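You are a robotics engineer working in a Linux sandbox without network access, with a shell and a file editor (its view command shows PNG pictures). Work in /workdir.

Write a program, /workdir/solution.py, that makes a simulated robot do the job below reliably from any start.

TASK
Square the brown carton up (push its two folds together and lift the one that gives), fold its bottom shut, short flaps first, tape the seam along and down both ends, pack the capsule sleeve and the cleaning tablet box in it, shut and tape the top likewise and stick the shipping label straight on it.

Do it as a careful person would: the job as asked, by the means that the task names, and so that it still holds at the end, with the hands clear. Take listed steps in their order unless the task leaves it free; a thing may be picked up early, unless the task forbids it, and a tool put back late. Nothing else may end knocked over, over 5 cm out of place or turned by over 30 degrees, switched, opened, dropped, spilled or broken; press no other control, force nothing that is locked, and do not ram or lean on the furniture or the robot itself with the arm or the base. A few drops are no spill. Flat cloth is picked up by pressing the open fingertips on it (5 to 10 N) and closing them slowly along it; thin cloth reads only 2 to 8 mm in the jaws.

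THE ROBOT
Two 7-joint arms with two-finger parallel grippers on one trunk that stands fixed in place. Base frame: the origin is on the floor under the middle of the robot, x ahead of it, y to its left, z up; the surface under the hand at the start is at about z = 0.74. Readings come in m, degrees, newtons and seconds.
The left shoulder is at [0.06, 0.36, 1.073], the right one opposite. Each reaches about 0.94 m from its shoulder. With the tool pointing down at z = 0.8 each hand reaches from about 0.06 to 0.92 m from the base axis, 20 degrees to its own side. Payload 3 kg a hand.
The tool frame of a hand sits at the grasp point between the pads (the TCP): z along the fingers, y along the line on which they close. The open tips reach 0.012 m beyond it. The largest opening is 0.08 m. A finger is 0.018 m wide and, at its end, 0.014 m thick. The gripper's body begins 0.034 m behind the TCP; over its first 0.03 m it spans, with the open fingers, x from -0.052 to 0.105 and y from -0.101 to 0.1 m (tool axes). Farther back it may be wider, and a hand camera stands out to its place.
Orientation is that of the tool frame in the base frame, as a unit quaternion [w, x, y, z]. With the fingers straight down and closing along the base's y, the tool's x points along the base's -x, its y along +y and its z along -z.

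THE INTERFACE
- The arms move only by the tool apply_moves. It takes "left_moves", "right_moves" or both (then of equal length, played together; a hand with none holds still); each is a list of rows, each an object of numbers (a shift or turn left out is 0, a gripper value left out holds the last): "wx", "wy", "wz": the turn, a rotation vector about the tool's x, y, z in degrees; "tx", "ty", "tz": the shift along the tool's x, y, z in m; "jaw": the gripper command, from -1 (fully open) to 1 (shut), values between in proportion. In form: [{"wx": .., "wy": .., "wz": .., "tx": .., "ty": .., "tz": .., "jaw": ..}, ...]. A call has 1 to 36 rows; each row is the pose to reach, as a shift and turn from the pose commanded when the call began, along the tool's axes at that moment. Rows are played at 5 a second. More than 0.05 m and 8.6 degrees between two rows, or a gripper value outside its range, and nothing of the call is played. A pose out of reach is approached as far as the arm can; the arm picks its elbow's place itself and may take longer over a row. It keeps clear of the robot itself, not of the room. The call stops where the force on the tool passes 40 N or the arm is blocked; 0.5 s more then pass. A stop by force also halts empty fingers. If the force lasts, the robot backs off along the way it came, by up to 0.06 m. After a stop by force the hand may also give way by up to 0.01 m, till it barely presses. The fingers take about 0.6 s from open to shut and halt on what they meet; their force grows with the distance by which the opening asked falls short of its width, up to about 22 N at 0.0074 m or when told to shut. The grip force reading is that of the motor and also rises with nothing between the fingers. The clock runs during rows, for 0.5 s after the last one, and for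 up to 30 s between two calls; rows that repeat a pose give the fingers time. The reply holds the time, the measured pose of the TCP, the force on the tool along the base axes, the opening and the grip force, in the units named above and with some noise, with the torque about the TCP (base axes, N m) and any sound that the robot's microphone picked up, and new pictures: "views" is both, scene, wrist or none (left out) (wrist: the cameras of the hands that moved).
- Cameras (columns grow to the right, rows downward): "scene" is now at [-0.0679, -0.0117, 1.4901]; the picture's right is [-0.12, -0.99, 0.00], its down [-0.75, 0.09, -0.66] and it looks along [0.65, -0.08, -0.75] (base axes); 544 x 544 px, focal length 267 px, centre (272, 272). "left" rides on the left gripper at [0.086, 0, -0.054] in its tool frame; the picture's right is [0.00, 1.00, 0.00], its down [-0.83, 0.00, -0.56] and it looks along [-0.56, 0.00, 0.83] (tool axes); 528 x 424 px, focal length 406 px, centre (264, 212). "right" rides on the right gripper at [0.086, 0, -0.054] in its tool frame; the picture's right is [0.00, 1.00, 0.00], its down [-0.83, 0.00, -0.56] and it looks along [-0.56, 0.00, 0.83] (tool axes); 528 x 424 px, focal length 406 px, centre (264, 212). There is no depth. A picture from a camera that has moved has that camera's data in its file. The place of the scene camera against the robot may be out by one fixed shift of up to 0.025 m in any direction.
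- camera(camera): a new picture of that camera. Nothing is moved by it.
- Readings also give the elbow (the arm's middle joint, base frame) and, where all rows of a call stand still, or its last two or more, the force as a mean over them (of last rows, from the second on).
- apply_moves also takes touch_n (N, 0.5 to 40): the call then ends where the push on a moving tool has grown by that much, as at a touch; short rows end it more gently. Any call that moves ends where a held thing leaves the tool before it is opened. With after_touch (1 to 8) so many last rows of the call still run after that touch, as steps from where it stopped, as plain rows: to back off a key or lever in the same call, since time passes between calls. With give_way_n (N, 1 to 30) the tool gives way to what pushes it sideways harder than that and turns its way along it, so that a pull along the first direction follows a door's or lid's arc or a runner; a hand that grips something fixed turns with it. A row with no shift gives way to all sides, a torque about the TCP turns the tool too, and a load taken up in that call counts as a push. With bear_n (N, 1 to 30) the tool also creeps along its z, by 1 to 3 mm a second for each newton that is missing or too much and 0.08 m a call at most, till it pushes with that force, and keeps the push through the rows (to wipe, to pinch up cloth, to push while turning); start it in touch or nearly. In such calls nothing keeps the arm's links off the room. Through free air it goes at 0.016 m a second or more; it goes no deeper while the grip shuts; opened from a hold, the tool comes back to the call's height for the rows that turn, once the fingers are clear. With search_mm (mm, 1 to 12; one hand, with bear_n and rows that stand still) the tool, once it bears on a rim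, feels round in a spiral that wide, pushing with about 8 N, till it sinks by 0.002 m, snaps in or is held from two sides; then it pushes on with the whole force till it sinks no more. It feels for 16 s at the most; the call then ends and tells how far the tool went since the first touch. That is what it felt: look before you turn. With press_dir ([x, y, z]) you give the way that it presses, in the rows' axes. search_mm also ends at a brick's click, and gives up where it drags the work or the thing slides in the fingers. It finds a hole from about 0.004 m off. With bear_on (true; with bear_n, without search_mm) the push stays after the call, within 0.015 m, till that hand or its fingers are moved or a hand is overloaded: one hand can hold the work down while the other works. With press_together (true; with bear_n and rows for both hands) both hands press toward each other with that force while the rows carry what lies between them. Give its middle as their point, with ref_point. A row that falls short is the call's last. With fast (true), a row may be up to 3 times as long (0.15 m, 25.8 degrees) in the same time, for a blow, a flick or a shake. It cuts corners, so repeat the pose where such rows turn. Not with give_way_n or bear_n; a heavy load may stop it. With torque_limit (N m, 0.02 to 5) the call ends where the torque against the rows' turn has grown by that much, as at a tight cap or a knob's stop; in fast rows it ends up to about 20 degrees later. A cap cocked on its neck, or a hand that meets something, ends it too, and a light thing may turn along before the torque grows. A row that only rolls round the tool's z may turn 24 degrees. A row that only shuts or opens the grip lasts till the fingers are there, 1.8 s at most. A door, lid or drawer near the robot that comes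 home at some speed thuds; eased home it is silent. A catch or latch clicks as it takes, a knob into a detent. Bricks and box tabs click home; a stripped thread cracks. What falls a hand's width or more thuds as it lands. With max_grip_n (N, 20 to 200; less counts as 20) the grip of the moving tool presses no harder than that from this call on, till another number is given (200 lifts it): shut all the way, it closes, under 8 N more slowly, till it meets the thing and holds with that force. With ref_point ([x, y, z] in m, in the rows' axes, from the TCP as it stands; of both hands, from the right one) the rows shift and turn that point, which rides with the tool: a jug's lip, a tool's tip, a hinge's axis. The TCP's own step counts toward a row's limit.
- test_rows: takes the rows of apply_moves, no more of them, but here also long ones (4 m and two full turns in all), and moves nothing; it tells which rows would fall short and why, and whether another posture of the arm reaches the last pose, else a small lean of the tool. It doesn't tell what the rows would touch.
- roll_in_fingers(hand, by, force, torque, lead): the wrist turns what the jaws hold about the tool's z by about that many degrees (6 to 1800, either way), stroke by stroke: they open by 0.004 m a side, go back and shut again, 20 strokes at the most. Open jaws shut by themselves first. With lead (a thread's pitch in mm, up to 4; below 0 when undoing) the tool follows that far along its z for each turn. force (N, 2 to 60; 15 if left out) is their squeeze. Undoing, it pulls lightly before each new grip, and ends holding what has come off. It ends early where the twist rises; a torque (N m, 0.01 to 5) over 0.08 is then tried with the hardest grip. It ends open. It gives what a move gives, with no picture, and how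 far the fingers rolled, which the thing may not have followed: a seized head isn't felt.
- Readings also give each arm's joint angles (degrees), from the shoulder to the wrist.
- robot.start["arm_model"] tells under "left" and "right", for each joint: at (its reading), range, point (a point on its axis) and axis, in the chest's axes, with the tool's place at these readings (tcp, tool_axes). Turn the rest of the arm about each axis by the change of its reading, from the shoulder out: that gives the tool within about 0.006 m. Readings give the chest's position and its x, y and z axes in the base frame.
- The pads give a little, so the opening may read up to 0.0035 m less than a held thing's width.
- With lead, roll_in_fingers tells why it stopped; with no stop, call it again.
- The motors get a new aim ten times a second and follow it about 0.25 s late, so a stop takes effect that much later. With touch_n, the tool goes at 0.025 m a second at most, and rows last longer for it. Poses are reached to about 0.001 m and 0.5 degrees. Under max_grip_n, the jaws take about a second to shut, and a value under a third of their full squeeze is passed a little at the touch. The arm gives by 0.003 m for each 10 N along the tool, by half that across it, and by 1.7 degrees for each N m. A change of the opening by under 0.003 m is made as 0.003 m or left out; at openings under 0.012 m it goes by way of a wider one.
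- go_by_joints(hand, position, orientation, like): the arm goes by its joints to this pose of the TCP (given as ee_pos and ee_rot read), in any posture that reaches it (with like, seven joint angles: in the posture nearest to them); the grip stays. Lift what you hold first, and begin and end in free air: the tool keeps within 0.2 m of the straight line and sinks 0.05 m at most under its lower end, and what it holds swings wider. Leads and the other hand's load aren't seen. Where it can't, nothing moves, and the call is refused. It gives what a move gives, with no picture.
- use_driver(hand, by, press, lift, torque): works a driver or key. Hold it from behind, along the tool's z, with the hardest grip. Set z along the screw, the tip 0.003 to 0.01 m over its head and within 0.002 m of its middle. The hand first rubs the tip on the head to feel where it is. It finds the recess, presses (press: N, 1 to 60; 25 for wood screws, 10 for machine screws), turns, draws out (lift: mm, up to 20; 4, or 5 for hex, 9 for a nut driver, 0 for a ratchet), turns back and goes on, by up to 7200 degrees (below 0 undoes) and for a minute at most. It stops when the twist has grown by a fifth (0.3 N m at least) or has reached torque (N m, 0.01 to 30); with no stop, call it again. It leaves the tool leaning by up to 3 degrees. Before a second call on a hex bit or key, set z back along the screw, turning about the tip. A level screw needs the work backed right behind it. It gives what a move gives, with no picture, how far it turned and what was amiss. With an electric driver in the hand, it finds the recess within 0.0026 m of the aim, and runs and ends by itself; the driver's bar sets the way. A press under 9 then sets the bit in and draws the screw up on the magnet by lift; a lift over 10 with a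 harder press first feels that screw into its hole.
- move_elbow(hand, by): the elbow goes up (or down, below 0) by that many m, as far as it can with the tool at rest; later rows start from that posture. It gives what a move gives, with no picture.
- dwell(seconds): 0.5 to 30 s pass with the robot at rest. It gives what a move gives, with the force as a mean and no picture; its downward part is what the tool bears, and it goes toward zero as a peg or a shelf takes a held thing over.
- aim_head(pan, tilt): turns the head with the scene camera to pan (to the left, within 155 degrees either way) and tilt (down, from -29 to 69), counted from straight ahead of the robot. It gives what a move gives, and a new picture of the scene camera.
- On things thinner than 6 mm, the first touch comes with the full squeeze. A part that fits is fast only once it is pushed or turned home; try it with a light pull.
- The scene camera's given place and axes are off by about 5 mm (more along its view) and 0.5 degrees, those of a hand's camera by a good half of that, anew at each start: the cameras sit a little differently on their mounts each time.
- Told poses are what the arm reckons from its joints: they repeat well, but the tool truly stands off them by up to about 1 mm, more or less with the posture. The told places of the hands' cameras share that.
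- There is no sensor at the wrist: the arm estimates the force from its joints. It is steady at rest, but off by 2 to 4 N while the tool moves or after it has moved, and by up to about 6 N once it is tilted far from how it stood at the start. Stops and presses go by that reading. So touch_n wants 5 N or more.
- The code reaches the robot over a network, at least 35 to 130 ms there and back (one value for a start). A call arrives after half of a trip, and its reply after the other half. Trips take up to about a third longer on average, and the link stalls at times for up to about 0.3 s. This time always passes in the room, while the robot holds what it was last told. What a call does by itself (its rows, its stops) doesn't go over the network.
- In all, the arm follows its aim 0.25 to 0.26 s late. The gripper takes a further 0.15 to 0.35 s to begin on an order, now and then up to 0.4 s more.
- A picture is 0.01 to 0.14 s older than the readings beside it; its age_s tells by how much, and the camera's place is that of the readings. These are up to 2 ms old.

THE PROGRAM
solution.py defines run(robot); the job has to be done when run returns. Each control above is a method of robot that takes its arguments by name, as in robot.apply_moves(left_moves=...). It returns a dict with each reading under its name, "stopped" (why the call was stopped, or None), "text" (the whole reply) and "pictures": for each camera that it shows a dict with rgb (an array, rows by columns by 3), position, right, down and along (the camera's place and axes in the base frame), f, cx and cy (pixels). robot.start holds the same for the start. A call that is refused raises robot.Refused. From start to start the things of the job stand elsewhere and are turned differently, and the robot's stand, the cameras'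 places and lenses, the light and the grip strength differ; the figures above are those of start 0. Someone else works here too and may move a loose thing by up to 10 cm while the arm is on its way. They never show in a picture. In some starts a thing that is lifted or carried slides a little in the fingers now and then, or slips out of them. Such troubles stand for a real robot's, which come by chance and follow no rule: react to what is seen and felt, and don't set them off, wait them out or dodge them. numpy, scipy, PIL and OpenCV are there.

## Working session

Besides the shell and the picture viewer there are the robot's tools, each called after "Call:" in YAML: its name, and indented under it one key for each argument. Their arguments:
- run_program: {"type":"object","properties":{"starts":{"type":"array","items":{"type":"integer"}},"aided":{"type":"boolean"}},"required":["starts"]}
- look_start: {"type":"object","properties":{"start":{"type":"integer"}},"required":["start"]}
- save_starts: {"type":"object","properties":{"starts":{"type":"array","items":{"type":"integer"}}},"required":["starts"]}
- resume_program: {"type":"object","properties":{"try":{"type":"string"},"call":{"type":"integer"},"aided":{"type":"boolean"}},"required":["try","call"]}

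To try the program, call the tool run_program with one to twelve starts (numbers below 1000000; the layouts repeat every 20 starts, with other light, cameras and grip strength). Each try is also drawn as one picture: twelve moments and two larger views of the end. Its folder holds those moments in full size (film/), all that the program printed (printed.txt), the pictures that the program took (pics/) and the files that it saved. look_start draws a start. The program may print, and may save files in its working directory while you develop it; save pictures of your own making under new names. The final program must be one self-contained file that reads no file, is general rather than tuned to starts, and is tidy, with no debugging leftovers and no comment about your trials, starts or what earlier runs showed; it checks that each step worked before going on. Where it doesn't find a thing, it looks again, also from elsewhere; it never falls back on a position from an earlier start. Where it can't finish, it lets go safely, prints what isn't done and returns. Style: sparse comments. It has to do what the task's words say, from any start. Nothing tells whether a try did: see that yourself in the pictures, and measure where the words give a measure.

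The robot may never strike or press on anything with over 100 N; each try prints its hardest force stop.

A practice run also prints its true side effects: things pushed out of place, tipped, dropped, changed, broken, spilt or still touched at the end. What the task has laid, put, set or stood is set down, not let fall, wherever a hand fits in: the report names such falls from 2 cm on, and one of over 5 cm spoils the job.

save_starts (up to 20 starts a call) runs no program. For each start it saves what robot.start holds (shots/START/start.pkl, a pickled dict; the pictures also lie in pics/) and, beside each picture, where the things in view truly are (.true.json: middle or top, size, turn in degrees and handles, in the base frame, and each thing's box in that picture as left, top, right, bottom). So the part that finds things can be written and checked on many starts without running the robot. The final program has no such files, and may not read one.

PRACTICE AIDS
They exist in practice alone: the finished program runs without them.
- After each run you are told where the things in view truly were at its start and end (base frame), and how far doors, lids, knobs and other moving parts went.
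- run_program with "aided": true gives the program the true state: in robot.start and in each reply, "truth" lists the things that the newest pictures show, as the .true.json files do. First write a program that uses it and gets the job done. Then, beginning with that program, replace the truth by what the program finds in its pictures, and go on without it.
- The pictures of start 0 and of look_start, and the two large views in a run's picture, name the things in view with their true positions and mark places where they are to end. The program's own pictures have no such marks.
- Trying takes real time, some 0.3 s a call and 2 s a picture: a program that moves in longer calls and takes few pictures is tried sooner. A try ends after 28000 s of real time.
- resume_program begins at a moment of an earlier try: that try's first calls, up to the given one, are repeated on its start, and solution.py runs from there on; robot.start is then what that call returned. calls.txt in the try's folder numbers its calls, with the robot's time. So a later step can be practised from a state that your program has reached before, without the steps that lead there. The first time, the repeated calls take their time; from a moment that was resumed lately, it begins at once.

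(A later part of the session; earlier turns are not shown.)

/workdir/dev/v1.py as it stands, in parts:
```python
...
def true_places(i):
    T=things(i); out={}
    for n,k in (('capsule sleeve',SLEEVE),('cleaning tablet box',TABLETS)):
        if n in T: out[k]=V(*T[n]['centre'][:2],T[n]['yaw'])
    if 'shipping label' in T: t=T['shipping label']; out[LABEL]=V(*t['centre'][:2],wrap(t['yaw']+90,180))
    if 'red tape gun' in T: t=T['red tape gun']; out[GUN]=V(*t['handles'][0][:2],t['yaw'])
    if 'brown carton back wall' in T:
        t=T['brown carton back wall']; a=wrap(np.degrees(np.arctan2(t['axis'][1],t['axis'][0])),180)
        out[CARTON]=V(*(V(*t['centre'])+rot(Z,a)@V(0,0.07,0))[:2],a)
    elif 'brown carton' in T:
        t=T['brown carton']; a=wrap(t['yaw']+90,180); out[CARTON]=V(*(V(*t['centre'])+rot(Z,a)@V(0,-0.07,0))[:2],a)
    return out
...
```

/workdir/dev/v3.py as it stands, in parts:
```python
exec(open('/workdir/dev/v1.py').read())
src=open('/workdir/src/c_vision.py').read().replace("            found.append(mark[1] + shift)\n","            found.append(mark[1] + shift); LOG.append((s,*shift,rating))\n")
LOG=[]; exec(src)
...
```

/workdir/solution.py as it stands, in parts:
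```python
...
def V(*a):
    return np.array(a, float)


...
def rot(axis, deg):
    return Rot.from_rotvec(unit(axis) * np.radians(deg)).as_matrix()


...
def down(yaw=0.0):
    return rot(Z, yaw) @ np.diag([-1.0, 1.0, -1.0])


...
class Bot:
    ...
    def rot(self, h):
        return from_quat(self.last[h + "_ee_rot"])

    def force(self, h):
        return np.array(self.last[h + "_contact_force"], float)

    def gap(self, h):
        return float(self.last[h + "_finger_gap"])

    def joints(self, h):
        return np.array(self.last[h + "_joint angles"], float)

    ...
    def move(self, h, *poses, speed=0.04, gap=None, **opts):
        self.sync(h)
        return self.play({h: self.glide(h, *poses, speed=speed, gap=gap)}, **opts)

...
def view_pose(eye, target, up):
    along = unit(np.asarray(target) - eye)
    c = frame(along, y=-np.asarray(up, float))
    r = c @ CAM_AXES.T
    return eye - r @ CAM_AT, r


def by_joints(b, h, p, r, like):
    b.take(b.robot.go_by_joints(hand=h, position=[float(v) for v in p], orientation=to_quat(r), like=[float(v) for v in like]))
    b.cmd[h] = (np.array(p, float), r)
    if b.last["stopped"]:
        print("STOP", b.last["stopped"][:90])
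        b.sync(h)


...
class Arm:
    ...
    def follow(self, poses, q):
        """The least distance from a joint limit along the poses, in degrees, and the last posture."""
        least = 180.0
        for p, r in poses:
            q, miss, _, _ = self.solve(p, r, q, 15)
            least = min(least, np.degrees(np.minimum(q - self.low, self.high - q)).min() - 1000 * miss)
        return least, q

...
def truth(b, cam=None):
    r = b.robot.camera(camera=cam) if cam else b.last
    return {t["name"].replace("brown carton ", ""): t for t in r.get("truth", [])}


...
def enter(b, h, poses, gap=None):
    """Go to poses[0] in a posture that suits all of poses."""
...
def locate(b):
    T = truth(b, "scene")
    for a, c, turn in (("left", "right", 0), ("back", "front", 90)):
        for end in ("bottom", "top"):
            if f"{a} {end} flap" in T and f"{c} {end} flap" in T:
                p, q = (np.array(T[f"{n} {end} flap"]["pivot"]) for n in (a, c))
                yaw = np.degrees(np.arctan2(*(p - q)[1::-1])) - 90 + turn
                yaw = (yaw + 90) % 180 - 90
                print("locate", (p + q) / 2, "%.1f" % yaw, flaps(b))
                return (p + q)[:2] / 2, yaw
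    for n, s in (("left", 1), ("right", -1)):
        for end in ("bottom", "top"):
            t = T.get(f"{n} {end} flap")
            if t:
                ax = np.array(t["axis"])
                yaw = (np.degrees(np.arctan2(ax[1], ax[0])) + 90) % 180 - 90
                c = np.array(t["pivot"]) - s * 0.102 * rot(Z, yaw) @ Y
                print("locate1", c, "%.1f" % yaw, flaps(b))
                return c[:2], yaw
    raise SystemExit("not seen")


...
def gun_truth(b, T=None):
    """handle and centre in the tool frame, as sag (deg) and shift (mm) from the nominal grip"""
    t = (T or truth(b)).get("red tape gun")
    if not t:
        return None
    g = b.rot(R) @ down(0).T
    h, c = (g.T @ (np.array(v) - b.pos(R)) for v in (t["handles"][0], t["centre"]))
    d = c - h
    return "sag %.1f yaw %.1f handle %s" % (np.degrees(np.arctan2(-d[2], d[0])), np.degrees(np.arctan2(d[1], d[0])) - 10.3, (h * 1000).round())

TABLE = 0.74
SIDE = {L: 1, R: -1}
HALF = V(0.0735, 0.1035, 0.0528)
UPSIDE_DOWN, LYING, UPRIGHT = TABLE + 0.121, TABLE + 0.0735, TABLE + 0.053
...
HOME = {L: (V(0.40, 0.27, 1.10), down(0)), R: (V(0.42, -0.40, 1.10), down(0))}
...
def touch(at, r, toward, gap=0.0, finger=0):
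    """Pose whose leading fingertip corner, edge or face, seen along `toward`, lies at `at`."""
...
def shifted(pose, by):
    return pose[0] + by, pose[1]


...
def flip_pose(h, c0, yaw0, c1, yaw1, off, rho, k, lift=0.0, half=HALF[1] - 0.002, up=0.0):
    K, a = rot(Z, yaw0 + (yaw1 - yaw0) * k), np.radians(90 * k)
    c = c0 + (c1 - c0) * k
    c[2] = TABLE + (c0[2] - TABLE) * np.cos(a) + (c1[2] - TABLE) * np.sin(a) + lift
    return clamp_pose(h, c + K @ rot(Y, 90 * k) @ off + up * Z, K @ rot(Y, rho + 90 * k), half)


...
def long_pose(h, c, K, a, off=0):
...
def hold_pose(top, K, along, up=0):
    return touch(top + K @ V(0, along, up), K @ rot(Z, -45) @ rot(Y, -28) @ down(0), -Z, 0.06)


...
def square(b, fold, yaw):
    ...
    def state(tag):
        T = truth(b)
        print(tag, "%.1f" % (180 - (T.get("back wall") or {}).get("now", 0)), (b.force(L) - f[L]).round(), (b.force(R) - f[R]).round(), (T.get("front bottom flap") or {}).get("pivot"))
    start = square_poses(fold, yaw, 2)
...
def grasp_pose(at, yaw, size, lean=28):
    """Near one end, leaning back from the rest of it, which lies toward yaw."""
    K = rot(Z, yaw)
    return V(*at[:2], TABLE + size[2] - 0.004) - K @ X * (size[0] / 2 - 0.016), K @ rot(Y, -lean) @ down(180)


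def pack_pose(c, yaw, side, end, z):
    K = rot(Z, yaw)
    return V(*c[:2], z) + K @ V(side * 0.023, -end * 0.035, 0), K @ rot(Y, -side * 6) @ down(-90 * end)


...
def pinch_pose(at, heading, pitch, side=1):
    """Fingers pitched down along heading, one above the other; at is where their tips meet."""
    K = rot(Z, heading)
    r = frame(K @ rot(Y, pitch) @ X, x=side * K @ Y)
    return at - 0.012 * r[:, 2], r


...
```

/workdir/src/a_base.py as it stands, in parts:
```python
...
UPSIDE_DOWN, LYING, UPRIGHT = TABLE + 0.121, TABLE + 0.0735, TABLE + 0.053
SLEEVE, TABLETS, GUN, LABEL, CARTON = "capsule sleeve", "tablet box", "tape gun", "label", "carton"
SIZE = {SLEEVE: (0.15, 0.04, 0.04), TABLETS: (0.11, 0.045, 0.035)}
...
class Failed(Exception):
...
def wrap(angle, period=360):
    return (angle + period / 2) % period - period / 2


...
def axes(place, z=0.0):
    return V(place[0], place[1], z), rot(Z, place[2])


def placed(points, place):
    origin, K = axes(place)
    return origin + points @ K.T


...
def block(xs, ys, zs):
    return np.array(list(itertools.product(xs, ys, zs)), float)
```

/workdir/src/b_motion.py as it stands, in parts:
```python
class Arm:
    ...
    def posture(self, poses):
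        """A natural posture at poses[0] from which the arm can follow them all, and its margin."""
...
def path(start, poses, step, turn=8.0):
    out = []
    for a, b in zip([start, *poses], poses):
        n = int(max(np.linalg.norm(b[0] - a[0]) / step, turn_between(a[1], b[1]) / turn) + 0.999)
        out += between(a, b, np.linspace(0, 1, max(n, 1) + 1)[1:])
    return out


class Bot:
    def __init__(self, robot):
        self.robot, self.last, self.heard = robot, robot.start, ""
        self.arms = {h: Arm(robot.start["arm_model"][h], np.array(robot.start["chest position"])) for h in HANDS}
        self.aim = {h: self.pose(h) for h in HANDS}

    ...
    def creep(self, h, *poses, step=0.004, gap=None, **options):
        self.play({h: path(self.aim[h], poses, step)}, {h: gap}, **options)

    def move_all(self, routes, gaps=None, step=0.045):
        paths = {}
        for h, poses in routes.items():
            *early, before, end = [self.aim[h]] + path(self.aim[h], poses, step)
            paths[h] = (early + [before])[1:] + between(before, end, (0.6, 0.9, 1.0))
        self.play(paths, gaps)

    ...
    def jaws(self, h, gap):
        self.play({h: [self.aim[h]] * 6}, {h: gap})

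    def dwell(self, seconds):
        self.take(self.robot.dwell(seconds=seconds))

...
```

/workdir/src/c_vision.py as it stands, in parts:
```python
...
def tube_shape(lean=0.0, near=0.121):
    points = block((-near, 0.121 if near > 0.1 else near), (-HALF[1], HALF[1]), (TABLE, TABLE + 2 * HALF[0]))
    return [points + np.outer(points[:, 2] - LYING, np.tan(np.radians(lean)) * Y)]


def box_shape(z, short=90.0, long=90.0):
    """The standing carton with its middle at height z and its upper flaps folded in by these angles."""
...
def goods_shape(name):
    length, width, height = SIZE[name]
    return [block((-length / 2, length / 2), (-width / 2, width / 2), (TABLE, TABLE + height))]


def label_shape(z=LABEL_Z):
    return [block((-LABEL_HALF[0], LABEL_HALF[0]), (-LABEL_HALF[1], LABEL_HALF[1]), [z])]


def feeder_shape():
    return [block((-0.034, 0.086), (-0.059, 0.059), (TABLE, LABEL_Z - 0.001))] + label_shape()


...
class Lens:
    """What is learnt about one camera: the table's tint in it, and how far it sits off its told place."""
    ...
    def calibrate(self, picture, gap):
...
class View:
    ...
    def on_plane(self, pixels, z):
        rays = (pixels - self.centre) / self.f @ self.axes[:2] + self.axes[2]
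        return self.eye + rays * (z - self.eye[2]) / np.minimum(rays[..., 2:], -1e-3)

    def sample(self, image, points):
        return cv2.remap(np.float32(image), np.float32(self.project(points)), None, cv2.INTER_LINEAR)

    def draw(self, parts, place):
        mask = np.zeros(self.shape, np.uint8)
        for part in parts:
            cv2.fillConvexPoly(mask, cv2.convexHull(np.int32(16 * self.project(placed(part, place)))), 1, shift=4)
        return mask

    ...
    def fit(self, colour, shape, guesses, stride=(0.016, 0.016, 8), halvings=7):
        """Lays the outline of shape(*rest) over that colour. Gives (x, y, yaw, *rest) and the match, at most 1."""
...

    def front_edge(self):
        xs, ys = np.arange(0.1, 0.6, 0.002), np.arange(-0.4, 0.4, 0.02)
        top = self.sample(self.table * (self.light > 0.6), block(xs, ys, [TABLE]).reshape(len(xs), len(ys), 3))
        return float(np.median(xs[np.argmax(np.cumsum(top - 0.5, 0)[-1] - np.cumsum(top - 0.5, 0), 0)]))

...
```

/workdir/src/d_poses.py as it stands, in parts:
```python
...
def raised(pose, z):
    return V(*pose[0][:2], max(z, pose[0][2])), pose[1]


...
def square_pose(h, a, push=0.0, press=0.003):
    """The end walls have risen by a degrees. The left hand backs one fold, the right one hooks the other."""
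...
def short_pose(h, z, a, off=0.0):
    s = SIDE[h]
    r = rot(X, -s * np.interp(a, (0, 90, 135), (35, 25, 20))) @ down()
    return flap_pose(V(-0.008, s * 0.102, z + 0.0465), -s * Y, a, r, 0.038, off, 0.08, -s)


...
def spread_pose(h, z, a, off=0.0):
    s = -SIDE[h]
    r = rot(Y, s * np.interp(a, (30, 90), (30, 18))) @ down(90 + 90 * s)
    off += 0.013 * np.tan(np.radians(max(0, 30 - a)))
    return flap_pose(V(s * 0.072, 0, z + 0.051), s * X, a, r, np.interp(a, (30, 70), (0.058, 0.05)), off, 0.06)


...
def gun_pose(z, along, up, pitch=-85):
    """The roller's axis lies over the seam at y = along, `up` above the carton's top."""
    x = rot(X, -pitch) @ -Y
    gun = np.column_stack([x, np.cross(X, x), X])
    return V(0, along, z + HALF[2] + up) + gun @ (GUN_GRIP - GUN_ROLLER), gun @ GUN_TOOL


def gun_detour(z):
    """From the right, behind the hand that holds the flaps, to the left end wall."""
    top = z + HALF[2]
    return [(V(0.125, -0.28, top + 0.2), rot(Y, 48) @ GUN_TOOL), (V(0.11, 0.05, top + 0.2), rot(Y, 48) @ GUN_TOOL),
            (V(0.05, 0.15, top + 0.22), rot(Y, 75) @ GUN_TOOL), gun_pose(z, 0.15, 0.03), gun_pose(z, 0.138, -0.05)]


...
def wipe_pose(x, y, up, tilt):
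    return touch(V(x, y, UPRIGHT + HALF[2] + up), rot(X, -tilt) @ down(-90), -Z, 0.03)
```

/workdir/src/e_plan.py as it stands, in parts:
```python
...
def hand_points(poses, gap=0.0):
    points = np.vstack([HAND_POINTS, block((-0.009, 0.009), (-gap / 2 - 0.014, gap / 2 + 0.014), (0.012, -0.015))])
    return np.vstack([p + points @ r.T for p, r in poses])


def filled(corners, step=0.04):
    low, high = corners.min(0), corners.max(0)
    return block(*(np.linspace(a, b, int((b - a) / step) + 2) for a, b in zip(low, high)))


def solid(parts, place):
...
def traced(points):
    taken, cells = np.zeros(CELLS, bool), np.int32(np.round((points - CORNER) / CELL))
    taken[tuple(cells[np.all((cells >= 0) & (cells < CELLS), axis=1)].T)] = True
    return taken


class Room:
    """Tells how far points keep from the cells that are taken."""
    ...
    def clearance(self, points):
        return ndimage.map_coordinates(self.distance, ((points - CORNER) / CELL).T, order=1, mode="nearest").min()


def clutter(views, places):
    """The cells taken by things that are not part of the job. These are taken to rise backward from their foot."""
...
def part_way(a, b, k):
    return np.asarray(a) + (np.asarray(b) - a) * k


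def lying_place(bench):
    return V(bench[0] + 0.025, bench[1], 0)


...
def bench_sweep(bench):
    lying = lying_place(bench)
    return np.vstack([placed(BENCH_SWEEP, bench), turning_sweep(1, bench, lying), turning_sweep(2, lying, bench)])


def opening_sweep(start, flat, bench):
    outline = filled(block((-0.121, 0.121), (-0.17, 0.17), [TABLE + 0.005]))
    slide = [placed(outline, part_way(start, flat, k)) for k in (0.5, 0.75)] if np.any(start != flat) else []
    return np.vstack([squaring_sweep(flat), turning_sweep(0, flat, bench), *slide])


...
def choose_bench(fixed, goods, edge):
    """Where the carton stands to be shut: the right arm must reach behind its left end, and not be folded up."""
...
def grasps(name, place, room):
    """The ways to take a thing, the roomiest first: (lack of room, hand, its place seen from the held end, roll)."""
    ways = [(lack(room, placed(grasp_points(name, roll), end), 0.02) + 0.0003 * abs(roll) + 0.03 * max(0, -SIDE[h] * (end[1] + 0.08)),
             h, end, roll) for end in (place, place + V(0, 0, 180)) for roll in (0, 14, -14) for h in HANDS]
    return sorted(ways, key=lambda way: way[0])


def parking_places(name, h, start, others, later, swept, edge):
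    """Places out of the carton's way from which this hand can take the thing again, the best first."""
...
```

View /workdir/pics/m.png

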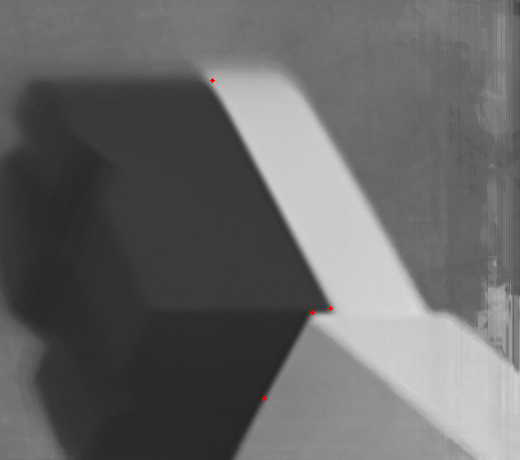

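```bash
cd /workdir; python - <<'E'
s=open('src/c_vision.py').read()
a=s.index("    def front_edge"); 
s=s[:a]+'''    def table_starts(self):
        """For lines across the table, the x at which its top begins."""
        xs, ys = np.arange(0.1, 0.5, 0.002), np.arange(-0.6, 0.5, 0.02)
        points = block(xs, ys, [TABLE]).reshape(len(xs), len(ys), 3)
        top = self.sample(self.table, points) > 0.5
        first = np.argmax(ndimage.binary_opening(top, np.ones((12, 1))), 0)
        in_sight = self.sample(np.ones(self.shape), points)[first - 4, np.arange(len(ys))] > 0.99
        return list(xs[first][in_sight & (first > 4)])

    def blobs(self, colour, z, least):
        """The middles, at height z, of the largest patches of a colour within reach."""
        mask = np.uint8((self.colours[colour] > 0.5) & self.over_table)
        _, _, stats, middles = cv2.connectedComponentsWithStats(mask)
        points = self.on_plane(middles[1:], z)
        areas = stats[1:, 4] * (np.linalg.norm(points - self.eye, axis=1) / self.f) ** 2
        good = (areas > least) & (points[:, 0] < 0.85) & (abs(points[:, 1]) < 0.65)
        return points[good][np.argsort(-areas[good])][:5]

    def search(self, name, shape):
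        """Looks all over the picture for a thing. Gives the best match and its place."""
        colour, least, turns = {CARTON: (CARTON, 0.012, (-45, 0, 45)), GUN: (GUN, 0.0012, range(0, 360, 30)),
                                SLEEVE: (SLEEVE, 0.001, (0, 45, 90, 135)), TABLETS: ("stripe", 0.0001, (0, 45, 90, 135)),
                                LABEL: (LABEL, 0.002, (-60, 0, 60))}[name]
        rated = [(0.0, None)]
        for middle in self.blobs(colour, np.vstack(shape())[:, 2].mean(), least):
            offset = V(0.11, 0.02, 0) * (name == GUN)
            place, match = self.fit(name, shape, [(*(middle - rot(Z, a) @ offset)[:2], a) for a in turns], halvings=6)
            place[2] = wrap(place[2], 360 if name == GUN else 180)
            if name == LABEL:
                rim = self.draw(feeder_shape(), place) - self.draw(label_shape(), place)
                match *= cv2.mean(np.float32((self.light < 1.25) & (self.colours["grey"] + (self.light < 0.45) > 0.3)), rim)[0]
            rated.append((match, place))
        return max(rated, key=lambda result: result[0])


'''
open('src/c_vision.py','w').write(s)
E
cat > src/f_job.py <<'E'
SAFE = 1.07
SHAPES = {CARTON: flat_shape, GUN: gun_shape, LABEL: label_shape,
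          SLEEVE: lambda: goods_shape(SLEEVE), TABLETS: lambda: goods_shape(TABLETS)}


class Job:
    def __init__(self, robot):
        self.robot, self.bot = robot, Bot(robot)
        self.lenses = {camera: Lens() for camera in (L, R, "scene")}
        self.places, self.edge, self.clutter, self.bench = {}, 0.0, None, None

    def picture(self, camera):
        return self.robot.camera(camera=camera)["pictures"][camera]

    def view(self, camera):
        return View(self.picture(camera), self.lenses[camera], self.edge)

    def home(self):
        self.bot.enter({h: [HOME[h]] for h in HANDS}, {h: 0.08 for h in HANDS})

    def search(self, name, shape, views):
        """Looks for a thing in these views and, while it isn't found, from other places."""
        lookouts = [(L, V(0.5, 0.0, TABLE)), (R, V(0.55, -0.3, TABLE)), (L, V(0.55, 0.3, TABLE)), (R, V(0.65, -0.05, TABLE))]
        while True:
            match, place = max((view.search(name, shape) for view in views), key=lambda result: result[0])
            if match > 0.5:
                return place
            if not lookouts:
                raise Failed(f"the {name} wasn't found")
            views = [self.look(*lookouts.pop(0), 0.55)]

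    def look(self, h, target, distance, lean=20):
        self.bot.enter({**{other: [HOME[other]] for other in HANDS if other != h}, h: [view_pose(h, target, distance, lean)]}, {h: 0.08})
        return self.view(h)

    def locate(self, name, h, shape=None, extra=()):
        """A close look at a thing. Gives its place, then the values of the shape's arguments."""
        shape, place = shape or SHAPES[name], self.places[name]
        for lean in (20, 20, 30, 12):
            corners = placed(np.vstack(shape(*extra)), place)
            middle, span = (corners.max(0) + corners.min(0)) / 2, np.ptp(corners, axis=0)
            view = self.look(h, middle, 0.25 + 0.5 * span[2] + 0.3 * span[1], lean)
            fitted, match = view.fit(name, shape, [(*place, *extra)], (0.016, 0.016, 6, *[12] * len(extra)))
            self.note(name, fitted, match)
            if match > 0.7 and np.linalg.norm(fitted[:2] - place[:2]) < 0.04:
                self.places[name] = fitted[:3]
                return fitted
            place = fitted[:3] if match > 0.7 else self.search(name, lambda: shape(*extra), [view])
        raise Failed(f"the {name} doesn't look as it should")

    def note(self, *a):
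        pass

    def room(self, *names, extra=()):
        return Room(self.clutter, *extra, *(solid(BODIES[name], self.places[name]) for name in names if name in self.places))

    def both(self, place, pose, values, gap=None):
        self.bot.play({h: [on(place, pose(h, v)) for v in values] for h in HANDS}, {h: gap for h in HANDS})

    def approach(self, routes, gaps):
        """Brings the hands down from above to the first poses of their routes."""
        self.bot.enter({h: [raised(poses[0], SAFE), *poses] for h, poses in routes.items()}, gaps)
        self.bot.move_all({h: poses[:1] for h, poses in routes.items()}, gaps)

    def survey(self):
        self.home()
        pictures = {}
        for h in HANDS:
            pictures[h] = self.picture(h)
            if self.lenses[h].calibrate(pictures[h], self.bot.gap(h)) < 0.4:
                self.bot.jaws(h, 0.05)
                self.lenses[h].calibrate(self.picture(h), self.bot.gap(h))
        starts = sum((View(pictures[h], self.lenses[h]).table_starts() for h in HANDS), [])
        if len(starts) < 5:
            raise Failed("the table's edge wasn't found")
        self.edge = float(np.percentile(starts, 25))
        views = [View(pictures[h], self.lenses[h], self.edge) for h in HANDS]
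        self.places = {name: self.search(name, shape, views) for name, shape in SHAPES.items()}
        self.clutter = clutter(views, self.places)
        self.bench = choose_bench(self.room(GUN, LABEL), self.room(*SIZE), self.edge)

    def choose_flat(self):
        return choose_flat(self.room(GUN, LABEL), self.room(*SIZE), self.edge, self.places[CARTON], self.bench)

    def make_room(self):
        flat = self.choose_flat()
        gun = placed(hand_points([(GUN_GRIP + (TABLE + 0.029) * Z, GUN_TOOL)], 0.05), self.places[GUN])
        swept = Room(traced(np.vstack([bench_sweep(self.bench), opening_sweep(self.places[CARTON], flat, self.bench), gun])))
        for name in SIZE:
            rest = [other for other in self.places if other not in (name, CARTON)]
            later, now = self.room(*rest, extra=[solid(OPEN_CARTON, self.bench)]), self.room(*rest, CARTON)
            in_the_way = swept.clearance(placed(filled(BODIES[name][0], 0.03), self.places[name])) < 0.012
            if in_the_way or grasps(name, self.places[name], later)[0][0] > 0.012:
                self.park(name, now, later, swept)

    def park(self, name, now, later, swept):
        h = self.take_goods(name, now)
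        arm, joints = self.bot.arms[h], np.radians(self.bot.last[h + "_joint angles"])
        for place in parking_places(name, h, self.places[name], now, later, swept, self.edge)[:60]:
            pose = on(place, grasp_pose(name))
            if arm.follow([self.bot.aim[h], shifted(pose, 0.13 * Z), pose], joints)[0] > 8:
                break
        else:
            raise Failed(f"there is no room for the {name}")
        self.bot.move(h, shifted(pose, 0.13 * Z), shifted(pose, 0.02 * Z))
        self.check_held(name, h)
        self.bot.move(h, pose, step=0.01)
        self.bot.jaws(h, SIZE[name][1] + 0.02)
        self.bot.move(h, shifted(pose, 0.05 * Z), raised(pose, 1.0))
        self.places[name] = place

    def check_held(self, name, h):
        if self.bot.gap(h) < {GUN: 0.015}.get(name, 0.025):
            raise Failed(f"the {name} slipped out")

    def take_goods(self, name, room, onward=lambda h: []):
        width = SIZE[name][1]
        self.locate(name, L if self.places[name][1] > -0.08 else R)
        for _, h, place, roll in grasps(name, self.places[name], room):
            pose, lifted = on(place, grasp_pose(name, roll)), shifted(on(place, grasp_pose(name)), 0.13 * Z)
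            if self.bot.arms[h].posture([raised(pose, SAFE), pose, lifted])[1] > 8:
                break
        else:
            raise Failed(f"the {name} is out of reach")
        self.bot.enter({other: [HOME[other]] for other in HANDS if other != h})
        self.approach({h: [shifted(pose, 0.05 * Z), pose, lifted]}, {h: width + 0.022})
        self.bot.move(h, pose, step=0.02)
        self.bot.jaws(h, width - 0.005)
        self.bot.move(h, shifted(pose, 0.02 * Z), lifted)
        self.check_held(name, h)
        self.places[name] = place
        return h

    def slide_carton(self):
        for _ in range(4):
            start = self.locate(CARTON, L)
            flat = self.choose_flat()
            if np.linalg.norm((flat - start) * (1, 1, 0.003)) < 0.012:
                return
            h = L if start[1] + flat[1] > -0.1 else R
            press = [touch(V(0, 0, TABLE + z), down(), -Z, 0.08) for z in (0.03, 0.0035)]
            self.bot.enter({other: [HOME[other]] for other in HANDS if other != h})
            self.approach({h: [on(start, press[0]), on(flat, press[1])]}, {h: 0.08})
            self.bot.creep(h, on(start, press[1]))
            self.bot.play({h: path(self.bot.aim[h], [on(flat, press[1])], 0.008, 2)})
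            self.bot.move(h, on(flat, press[0]), raised(on(flat, press[0]), 0.95))
            self.places[CARTON] = flat
        self.locate(CARTON, L)

    def square(self):
        bot, place = self.bot, self.places[CARTON]
        K = axes(place)[1]
        outside = {h: shifted(on(place, square_pose(h, 2)), K @ Y * SIDE[h] * 0.012) for h in HANDS}
        self.approach({h: [shifted(outside[h], 0.012 * Z), *(on(place, square_pose(h, a)) for a in (45, 90))] for h in (R, L)},
                      {L: 0.0, R: 0.046})
        bot.creep(L, shifted(outside[L], -0.006 * Z), step=0.002, touch_n=6)
        error = bot.pose(L)[0][2] + 0.0015 - outside[L][0][2]
        self.note("table", error, bot.last["stopped"])
        error = np.clip(error, -0.002, 0.003) * Z

        def pose(h, a, press=0.003):
            return shifted(square_pose(h, a, push, press), error * (h == L))

        bot.move_all({L: [shifted(outside[L], error)], R: [outside[R]]}, step=0.005)
        push, rest = 0.0, bot.force(R)
        bot.creep(L, on(place, pose(L, 2)))
        for push in steps(-0.003, 0.03, 0.003):
            bot.creep(R, on(place, pose(R, 2)))
            if (rest - bot.force(R)) @ K @ Y > 18:
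                break
        self.note("push", push, rest - bot.force(R))
        self.both(place, pose, steps(2, 131, 4))
        bot.dwell(25)
        bot.play({R: [on(place, pose(R, a, 0.001)) for a in steps(131, 92, 4)]})
        bot.creep(R, shifted(bot.aim[R], K @ V(0, -0.012, 0.008)), step=0.002)
        bot.move_all({h: [shifted(bot.aim[h], K @ V(0, SIDE[h] * 0.03, 0.1))] for h in HANDS})
        self.places[CARTON] = place + (*K[:2, 1] * 0.01, 0)
        lean = self.locate(CARTON, L, tube_shape, [0])[3]
        if abs(lean) > 10:
            raise Failed("the carton isn't square")

    def flip(self, number, end):
        flip, start = FLIPS[number], self.places[CARTON]

        def pose(h, k, lift=0.0, out=-0.002):
            return on(part_way(start, end, k), flip_pose(h, flip, k, lift, out))

        def play(values):
            self.bot.play({h: [pose(h, *v) for v in values] for h in HANDS})

        self.approach({h: [pose(h, 0, 0.08, 0.045), pose(h, 0), pose(h, 0.3, 0.015), pose(h, 0.6, 0.015), pose(h, 1)] for h in (R, L)},
                      {h: 0.0 for h in HANDS})
        self.bot.move_all({h: [pose(h, 0, 0, 0.0185)] for h in HANDS})
        rest = {h: self.bot.force(h) for h in HANDS}
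        play([(0, 0, out) for out in (0.0125, 0.0075, 0.0035, 0.0015, 0, -0.002, -0.002)])
        self.note("squeeze", *(self.bot.force(h) - rest[h] for h in HANDS))
        play([(0, lift) for lift in (0.002, 0.006, 0.011, 0.015)] + [(k * k * (3 - 2 * k), 0.015) for k in steps(0, 1, 1 / 25)]
             + [(1, lift) for lift in (0.011, 0.007, 0.004, 0.002, 0.0005, 0)])
        self.note("down", *(self.bot.force(h) - rest[h] for h in HANDS))
        play([(1, 0, out) for out in (0.0005, 0.0035, 0.0115, 0.0215)] + [(1, up, 0.0215 + up / 4) for up in steps(0, 0.16, 0.04)])
        self.places[CARTON] = V(*end)

    def stand_upside_down(self):
        self.flip(0, self.bench)
        self.locate(CARTON, L, lambda: box_shape(UPSIDE_DOWN, 0, 0))

    def turn_upright(self):
        self.locate(CARTON, L, lambda: box_shape(UPSIDE_DOWN))
        self.flip(1, lying_place(self.bench))
        self.locate(CARTON, L, lambda: tube_shape(0, HALF[2]))
        self.flip(2, self.bench)
        self.locate(CARTON, L, lambda: box_shape(UPRIGHT, 0, 0))

    def bend(self, pose, start, limit, back, gap, hold, hover=0.015):
        """Both hands bend two opposite flaps together, so that the carton stays put."""
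        place = self.places[CARTON]
        self.approach({h: [on(place, shifted(pose(h, start, hover), 0.03 * Z)), *(on(place, pose(h, a)) for a in (start, 10, 90, limit))]
                       for h in (R, L)}, {h: gap for h in HANDS})
        self.bot.move_all({h: [on(place, pose(h, start, hover))] for h in HANDS}, step=0.015)
        rest = {h: self.bot.force(h) for h in HANDS}
        self.both(place, lambda h, off: pose(h, start, off), hover * V(0.66, 0.33, 0.13, 0))
        self.both(place, pose, [*steps(start, -10, 4)] * (start < -10) + [*steps(max(start, -10), 40, 2.8), *steps(40, limit, 4.5)])
        self.note("bent", *(self.bot.force(h) - rest[h] for h in HANDS))
        self.bot.dwell(hold)
        self.both(place, pose, steps(limit, back, 5))
        return axes(place)[1]

    def fold_short_flaps(self, z):
        K = self.bend(lambda h, a, off=0.0: short_pose(h, z, a, off), 0, 152 if z == UPSIDE_DOWN else 139, 65, 0.08, 25)
        self.bot.move_all({h: [shifted(self.bot.aim[h], K @ V(0, SIDE[h] * 0.05, 0.13))] for h in HANDS})
        self.locate(CARTON, L, lambda long: box_shape(z, 85, long), [0 if z == UPSIDE_DOWN else -60])

    def fold_long_flaps(self, z):
        K = self.bend(lambda h, a, off=0.0: long_pose(h, z, a, off), 0 if z == UPSIDE_DOWN else -75, 92, 30, 0.06, 20)
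        self.bot.move_all({h: [shifted(self.bot.aim[h], K @ V(-SIDE[h] * 0.03, 0, 0.1))] for h in HANDS})
        self.locate(CARTON, L, lambda: box_shape(z, 88, 48))

    def spread_flaps(self):
        self.bend(lambda h, a, off=0.0: spread_pose(h, UPRIGHT, a, off), 0, 115, 45, 0.06, 3, 0.008)
        self.bot.move_all({h: [shifted(self.bot.aim[h], 0.1 * Z)] for h in HANDS})
        self.locate(CARTON, L, lambda long: box_shape(UPRIGHT, 0, long), [-60])

    def hold(self, z, along):
        bot, place = self.bot, self.places[CARTON]
        bot.enter({L: [on(place, hold_pose(z, along, 0.13))]}, like=(52, 15, 3, 131, 5, 0, -8))
        bot.move(L, on(place, hold_pose(z, along, 0.055)), gap=0.08)
        rest = bot.force(L)
        bot.creep(L, on(place, hold_pose(z, along, 0.02)), gap=0.08)
        bot.creep(L, on(place, hold_pose(z, along, -0.004)), gap=0.06)
        self.note("hold", bot.force(L) - rest)

    def gun_grip(self):
        pose = on(self.places[GUN], (GUN_GRIP + (TABLE + 0.029) * Z, GUN_TOOL))
        return pose, shifted(pose, 0.04 * Z), shifted(pose, V(0.05, 0, 0.24))

    def take_gun(self):
        pose, above, high = self.gun_grip()
        self.bot.enter({R: [high, above, pose]}, {R: 0.05})
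        self.bot.move(R, above, gap=0.05)
        self.bot.move(R, pose, step=0.02)
        self.bot.jaws(R, 0.0)
        self.bot.move(R, above, high)
        self.check_held(GUN, R)

    def return_gun(self):
        pose, above, high = self.gun_grip()
        self.bot.move(R, high, above)
        self.bot.move(R, pose, step=0.01)
        self.bot.jaws(R, 0.05)
        self.bot.move(R, above, high)

    def tape(self, z):
        bot, end = self.bot, HALF[1]
        self.locate(GUN, R)
        bot.enter({R: [HOME[R]]})
        self.hold(z, -0.065)
        self.take_gun()
        place = self.places[CARTON]

        def roll(points):
            bot.play({R: [on(place, gun_pose(z, *point)) for point in points]})
            self.note("roll", points[-1], bot.force(R) - rest, bot.heard[-40:])

        bot.move(R, *(on(place, pose) for pose in gun_detour(z)))
        self.check_held(GUN, R)
        bot.move(R, on(place, gun_pose(z, end + 0.022, -0.05)), step=0.005)
        rest, bot.heard = bot.force(R), ""
        roll([(end + out, -0.05) for out in steps(0.022, 0.001, 0.002)])
        roll([(end + 0.001, up) for up in steps(-0.05, 0, 0.005)]
             + [(end + np.interp(up, (0, 0.014), (0.001, 0.003)), up) for up in steps(0, 0.014, 0.003)])
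        roll([(end - s, np.interp(s, (0.01, 0.02), (0.014, 0.0095))) for s in steps(-0.003, 0.035, 0.003)])
        if "rip" not in bot.heard:
            raise Failed("the tape didn't take")
        bot.creep(L, on(place, hold_pose(z, -0.065, 0.02)), step=0.005)
        bot.move(L, on(place, shifted(hold_pose(z, -0.05, 0.04), -0.11 * X)))
        roll([(end - s, 0.0095, np.interp(s, (0.04, 0.19), (-85, -141))) for s in steps(0.035, 0.2, 0.006)])
        bot.move(L, on(place, hold_pose(z, 0.04, 0.04)), on(place, hold_pose(z, 0.04, 0.008)))
        bot.creep(L, on(place, hold_pose(z, 0.04, -0.003)))
        roll([(-end - 0.0095 * np.sin(a), 0.0095 * np.cos(a), -141) for a in np.radians(steps(-15, 75, 15))]
             + [(-end - np.interp(up, (-0.012, 0), (0.004, 0.009)), up, -141) for up in steps(0, -0.052, 0.005)])
        roll([(-end - out, -0.052, -141) for out in steps(0.004, 0.13, 0.008)])
        if "snap" not in bot.heard:
            raise Failed("the tape wasn't cut")
        bot.move_all({R: [on(place, gun_pose(z, -end - 0.13, 0.05, -110))], L: [on(place, hold_pose(z, 0.04, 0.1))]})
        self.return_gun()

    def pack(self, name, side):
        bot, place = self.bot, self.places[CARTON]
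        h = self.take_goods(name, self.room(GUN, LABEL, *(other for other in SIZE if other != name), extra=[solid(OPEN_CARTON, place)]))
        joints, high = np.radians(bot.last[h + "_joint angles"]), raised(bot.aim[h], 1.03)
        end = max((-1, 1), key=lambda end: bot.arms[h].follow([high, *(on(place, pack_pose(side, end, z)) for z in (1.03, 0.82))], joints)[0])
        bot.move(h, high, on(place, pack_pose(side, end, 1.03)), on(place, pack_pose(side, end, 0.87)))
        self.check_held(name, h)
        bot.creep(h, on(place, pack_pose(side, end, 0.817)), step=0.005, touch_n=8)
        self.note("packed", bot.pose(h)[0], bot.last["stopped"])
        bot.jaws(h, SIZE[name][1] + 0.006)
        bot.move(h, shifted(bot.aim[h], 0.03 * Z), raised(bot.aim[h], 1.0), step=0.025)
        del self.places[name]
        self.locate(CARTON, L, lambda long: box_shape(UPRIGHT, 0, long), [-60])

    def stick_label(self):
        bot = self.bot
        place = self.locate(CARTON, L, lambda: box_shape(UPRIGHT))
        label = self.locate(LABEL, L)
        bot.enter({L: [shifted(HOME[L], V(0.07, 0.27, 0))]})
        lifts = steps(0, 45, 7)
        pinch = [on(label, pinch_pose(V(-0.019, 0, LABEL_Z) - 0.025 * rot(Y, a) @ X)) for a in (0, *lifts)]
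        back = shifted(pinch[0], -0.04 * pinch[0][1][:, 2])
        K = axes(label)[1]
        self.approach({R: [shifted(back, 0.04 * Z), pinch[0]]}, {R: 0.032})
        bot.move(R, back)
        bot.move(R, pinch[0], step=0.01)
        bot.play({R: pinch[1:] + pinch[-1:] * 5}, {R: [*np.interp(lifts, (0, 45), (0.032, 0.016))] + [0.0] * 5})
        bot.move(R, shifted(pinch[-1], K @ V(-0.015, 0, 0.03)), shifted(pinch[-1], K @ V(-0.03, 0, 0.16)), step=0.012)
        self.note("pinched", bot.gap(R))
        x = -0.03

        def lay(back, up):
            return on(place, on((x, LABEL_HALF[0], 90), pinch_pose(V(-back, 0, UPRIGHT + HALF[2] + up))))

        bot.move(R, lay(0.06, 0.15), lay(0.058, 0.1), step=0.025)
        bot.enter({L: [on(place, wipe_pose(x, y, up, 22)) for y, up in ((0.11, 0.12), (0.035, 0), (-0.05, 0))]}, {L: 0.03})
        bot.creep(R, *(lay(*v) for v in ((0.058, 0.085), (0.063, 0.075), (0.08, 0.055), (0.091, 0.035), (0.094, 0.02))))
        bot.move(L, on(place, wipe_pose(x, 0.02, 0.02, 22)), gap=0.03)
        bot.creep(L, on(place, wipe_pose(x, 0.02, -0.004, 22)))
        bot.jaws(R, 0.012)
        bot.creep(R, shifted(bot.aim[R], -0.03 * axes(place)[1] @ Y), step=0.002)
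        bot.move(R, shifted(bot.aim[R], axes(place)[1] @ V(0, -0.12, 0.1)))
        for y in (0.02, 0.047, 0.0, -0.02, -0.047):
            bot.creep(L, *(on(place, wipe_pose(x, y, up, 22)) for up in (0.006, -0.004, -0.004, 0.006)))
        bot.move(L, raised(bot.aim[L], 1.0))

    def steps(self):
        return [("look the table over", self.survey), ("make room", self.make_room), ("lay the carton ready", self.slide_carton),
                ("square the carton up", self.square), ("stand it on its top", self.stand_upside_down),
                ("fold the bottom's short flaps", lambda: self.fold_short_flaps(UPSIDE_DOWN)),
                ("fold the bottom's long flaps", lambda: self.fold_long_flaps(UPSIDE_DOWN)),
                ("tape the bottom", lambda: self.tape(UPSIDE_DOWN)), ("turn the carton upright", self.turn_upright),
                ("spread the top flaps", self.spread_flaps),
                ("pack the capsule sleeve", lambda: self.pack(SLEEVE, 1)), ("pack the tablet box", lambda: self.pack(TABLETS, -1)),
                ("fold the top's short flaps", lambda: self.fold_short_flaps(UPRIGHT)),
                ("fold the top's long flaps", lambda: self.fold_long_flaps(UPRIGHT)),
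                ("tape the top", lambda: self.tape(UPRIGHT)), ("stick the label on", self.stick_label), ("clear the hands", self.home)]


E
cat > src/z_dev.py <<'E'
import base64, pickle, traceback, zlib
np.set_printoptions(precision=3, suppress=True, linewidth=200)
#STATE


class Spy:
    def __init__(self, robot):
        self.r, self.start, self.Refused, self.n, self.T, self.t = robot, robot.start, robot.Refused, CALL0, {}, 0

    def __getattr__(self, name):
        def call(**kw):
            reply = getattr(self.r, name)(**kw)
            self.n += 1
            self.t = reply["time_s"]
            if name == "go_by_joints":
                self.joints = getattr(self, "joints", 0) + 1
            self.T = {t["name"].replace("brown carton ", ""): t for t in reply.get("truth", [])}
            return reply
        return call


def true_place(T, name):
    if name in SIZE:
        t = T.get("capsule sleeve" if name == SLEEVE else "cleaning tablet box")
        return t and V(*t["centre"][:2], t["yaw"])
    if name == LABEL:
        t = T.get("shipping label")
        return t and V(*t["centre"][:2], t["yaw"] + 90)
    if name == GUN:
        t = T.get("red tape gun")
        return t and V(*t["handles"][0][:2], t["yaw"])
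    w = T.get("back wall")
    if w and w["now"] > 170:
        a = wrap(np.degrees(np.arctan2(w["axis"][1], w["axis"][0])), 180)
        return V(*(V(*w["centre"]) + rot(Z, a) @ V(0, 0.07, 0))[:2], a)
    for a, c, turn in (("left", "right", 0), ("back", "front", 90)):
        for end in ("bottom", "top"):
            if f"{a} {end} flap" in T and f"{c} {end} flap" in T:
                p, q = (np.array(T[f"{n} {end} flap"]["pivot"]) for n in (a, c))
                if abs(p[2] - q[2]) < 0.02 and p[2] > 0.825:
                    return V(*(p + q)[:2] / 2, np.degrees(np.arctan2(*(p - q)[1::-1])) - 90 + turn)
    if w and abs(w["axis"][2]) < 0.3:
        return V(*w["centre"][:2], np.degrees(np.arctan2(w["axis"][1], w["axis"][0])))


def short(v):
    if isinstance(v, (np.ndarray, tuple, list)):
        v = np.asarray(v, float)
        return str(v.round(3 if abs(v[:2]).max() < 1 and abs(v[:2]).max() > 0 and len(v) and abs(v[0]) < 1 and abs(v).max() != 0 and v.dtype and False else 3)).replace("  ", " ")
    return "%.4f" % v if isinstance(v, float) else str(v)[:40]


def note(self, tag, *a):
    T = self.robot.T
    if tag in SHAPES:
        p = true_place(T, tag)
        err = "?" if p is None else "%.0f %.0f %.1f" % (*(a[0] - [*p, *a[0][3:]])[:2] * 1000, wrap(a[0][2] - p[2], 180))
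        fl = " ".join(f"{n[0]}{n.split()[1][0]}{t['now']:.0f}" for n, t in sorted(T.items()) if "now" in t and n[0] in "bl") if tag == CARTON else ""
        print(" ", tag[:3], "%.3f %.3f" % tuple(a[0][:2]), a[0][2:].round(1), "m%.2f" % a[1], "err", err, fl)
    else:
        print(" ", tag, *(v.round().astype(int) if isinstance(v, np.ndarray) and abs(v).max() > 1.2 else short(v) for v in a))


Job.note = note


def run(robot):
    spy = Spy(robot)
    state = pickle.loads(zlib.decompress(base64.b64decode(STATE))) if STATE else None
    if state:
        spy.start = {**robot.start, **state["start"]}
    job = Job(spy)
    if state:
        job.__dict__.update(state["job"])
        job.bot.aim = state["aim"]
        for c, (tint, shift) in state["lenses"].items():
            job.lenses[c].tint, job.lenses[c].shift = tint, shift
    for k, (what, step) in list(enumerate(job.steps()))[FIRST:LAST]:
        pickle.dump({"call": spy.n, "start": {n: spy.start[n] for n in ("arm_model", "chest position")}, "aim": job.bot.aim,
                     "lenses": {c: (l.tint, l.shift) for c, l in job.lenses.items()},
                     "job": {n: v for n, v in job.__dict__.items() if n not in ("robot", "bot", "lenses")}}, open(f"state{k}.pkl", "wb"))
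        print(k, what[:24], "t%.0f c%d" % (spy.t, spy.n))
        try:
            step()
        except (Failed, robot.Refused) as e:
            print("FAILED", [f.lineno for f in traceback.extract_tb(e.__traceback__)], [f.name for f in traceback.extract_tb(e.__traceback__)][1:], str(e)[:200])
            print([(job.bot.pose(h)[0], job.bot.last[h + "_joint angles"]) for h in HANDS])
            job.picture("scene")
            break
        if k == 0:
            print("  edge %.3f" % job.edge, "bench", job.bench, "flat", job.choose_flat())
    else:
        pickle.dump({"call": spy.n, "start": {n: spy.start[n] for n in ("arm_model", "chest position")}, "aim": job.bot.aim,
                     "lenses": {c: (l.tint, l.shift) for c, l in job.lenses.items()},
                     "job": {n: v for n, v in job.__dict__.items() if n not in ("robot", "bot", "lenses")}}, open(f"state{k + 1}.pkl", "wb"))
E
cat > mkdev.py <<'E'
#!/usr/bin/env python
# mkdev.py FIRST LAST [run folder prefix]
import sys,glob,pickle,zlib,base64
first,last=int(sys.argv[1]),int(sys.argv[2]); state=''; call=0
if len(sys.argv)>3:
    d=glob.glob(f'/workdir/runs/{sys.argv[3]}*')[0]; raw=open(glob.glob(f'{d}/**/state{first}.pkl',recursive=True)[0],'rb').read()
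    state=base64.b64encode(zlib.compress(raw)).decode(); call=pickle.loads(raw)['call']; print(d.split('/')[-1],'call',call)
s=''.join(open(f).read() for f in sorted(glob.glob('/workdir/src/[a-f]_*.py')))+open('/workdir/src/z_dev.py').read().replace('#STATE',f'FIRST, LAST, CALL0, STATE = {first}, {last}, {call}, "{state}"')
open('/workdir/solution.py','w').write(s); compile(s,'s','exec')
E
chmod +x mkdev.py; ./mkdev.py 0 1
```

```text
(no output)
```

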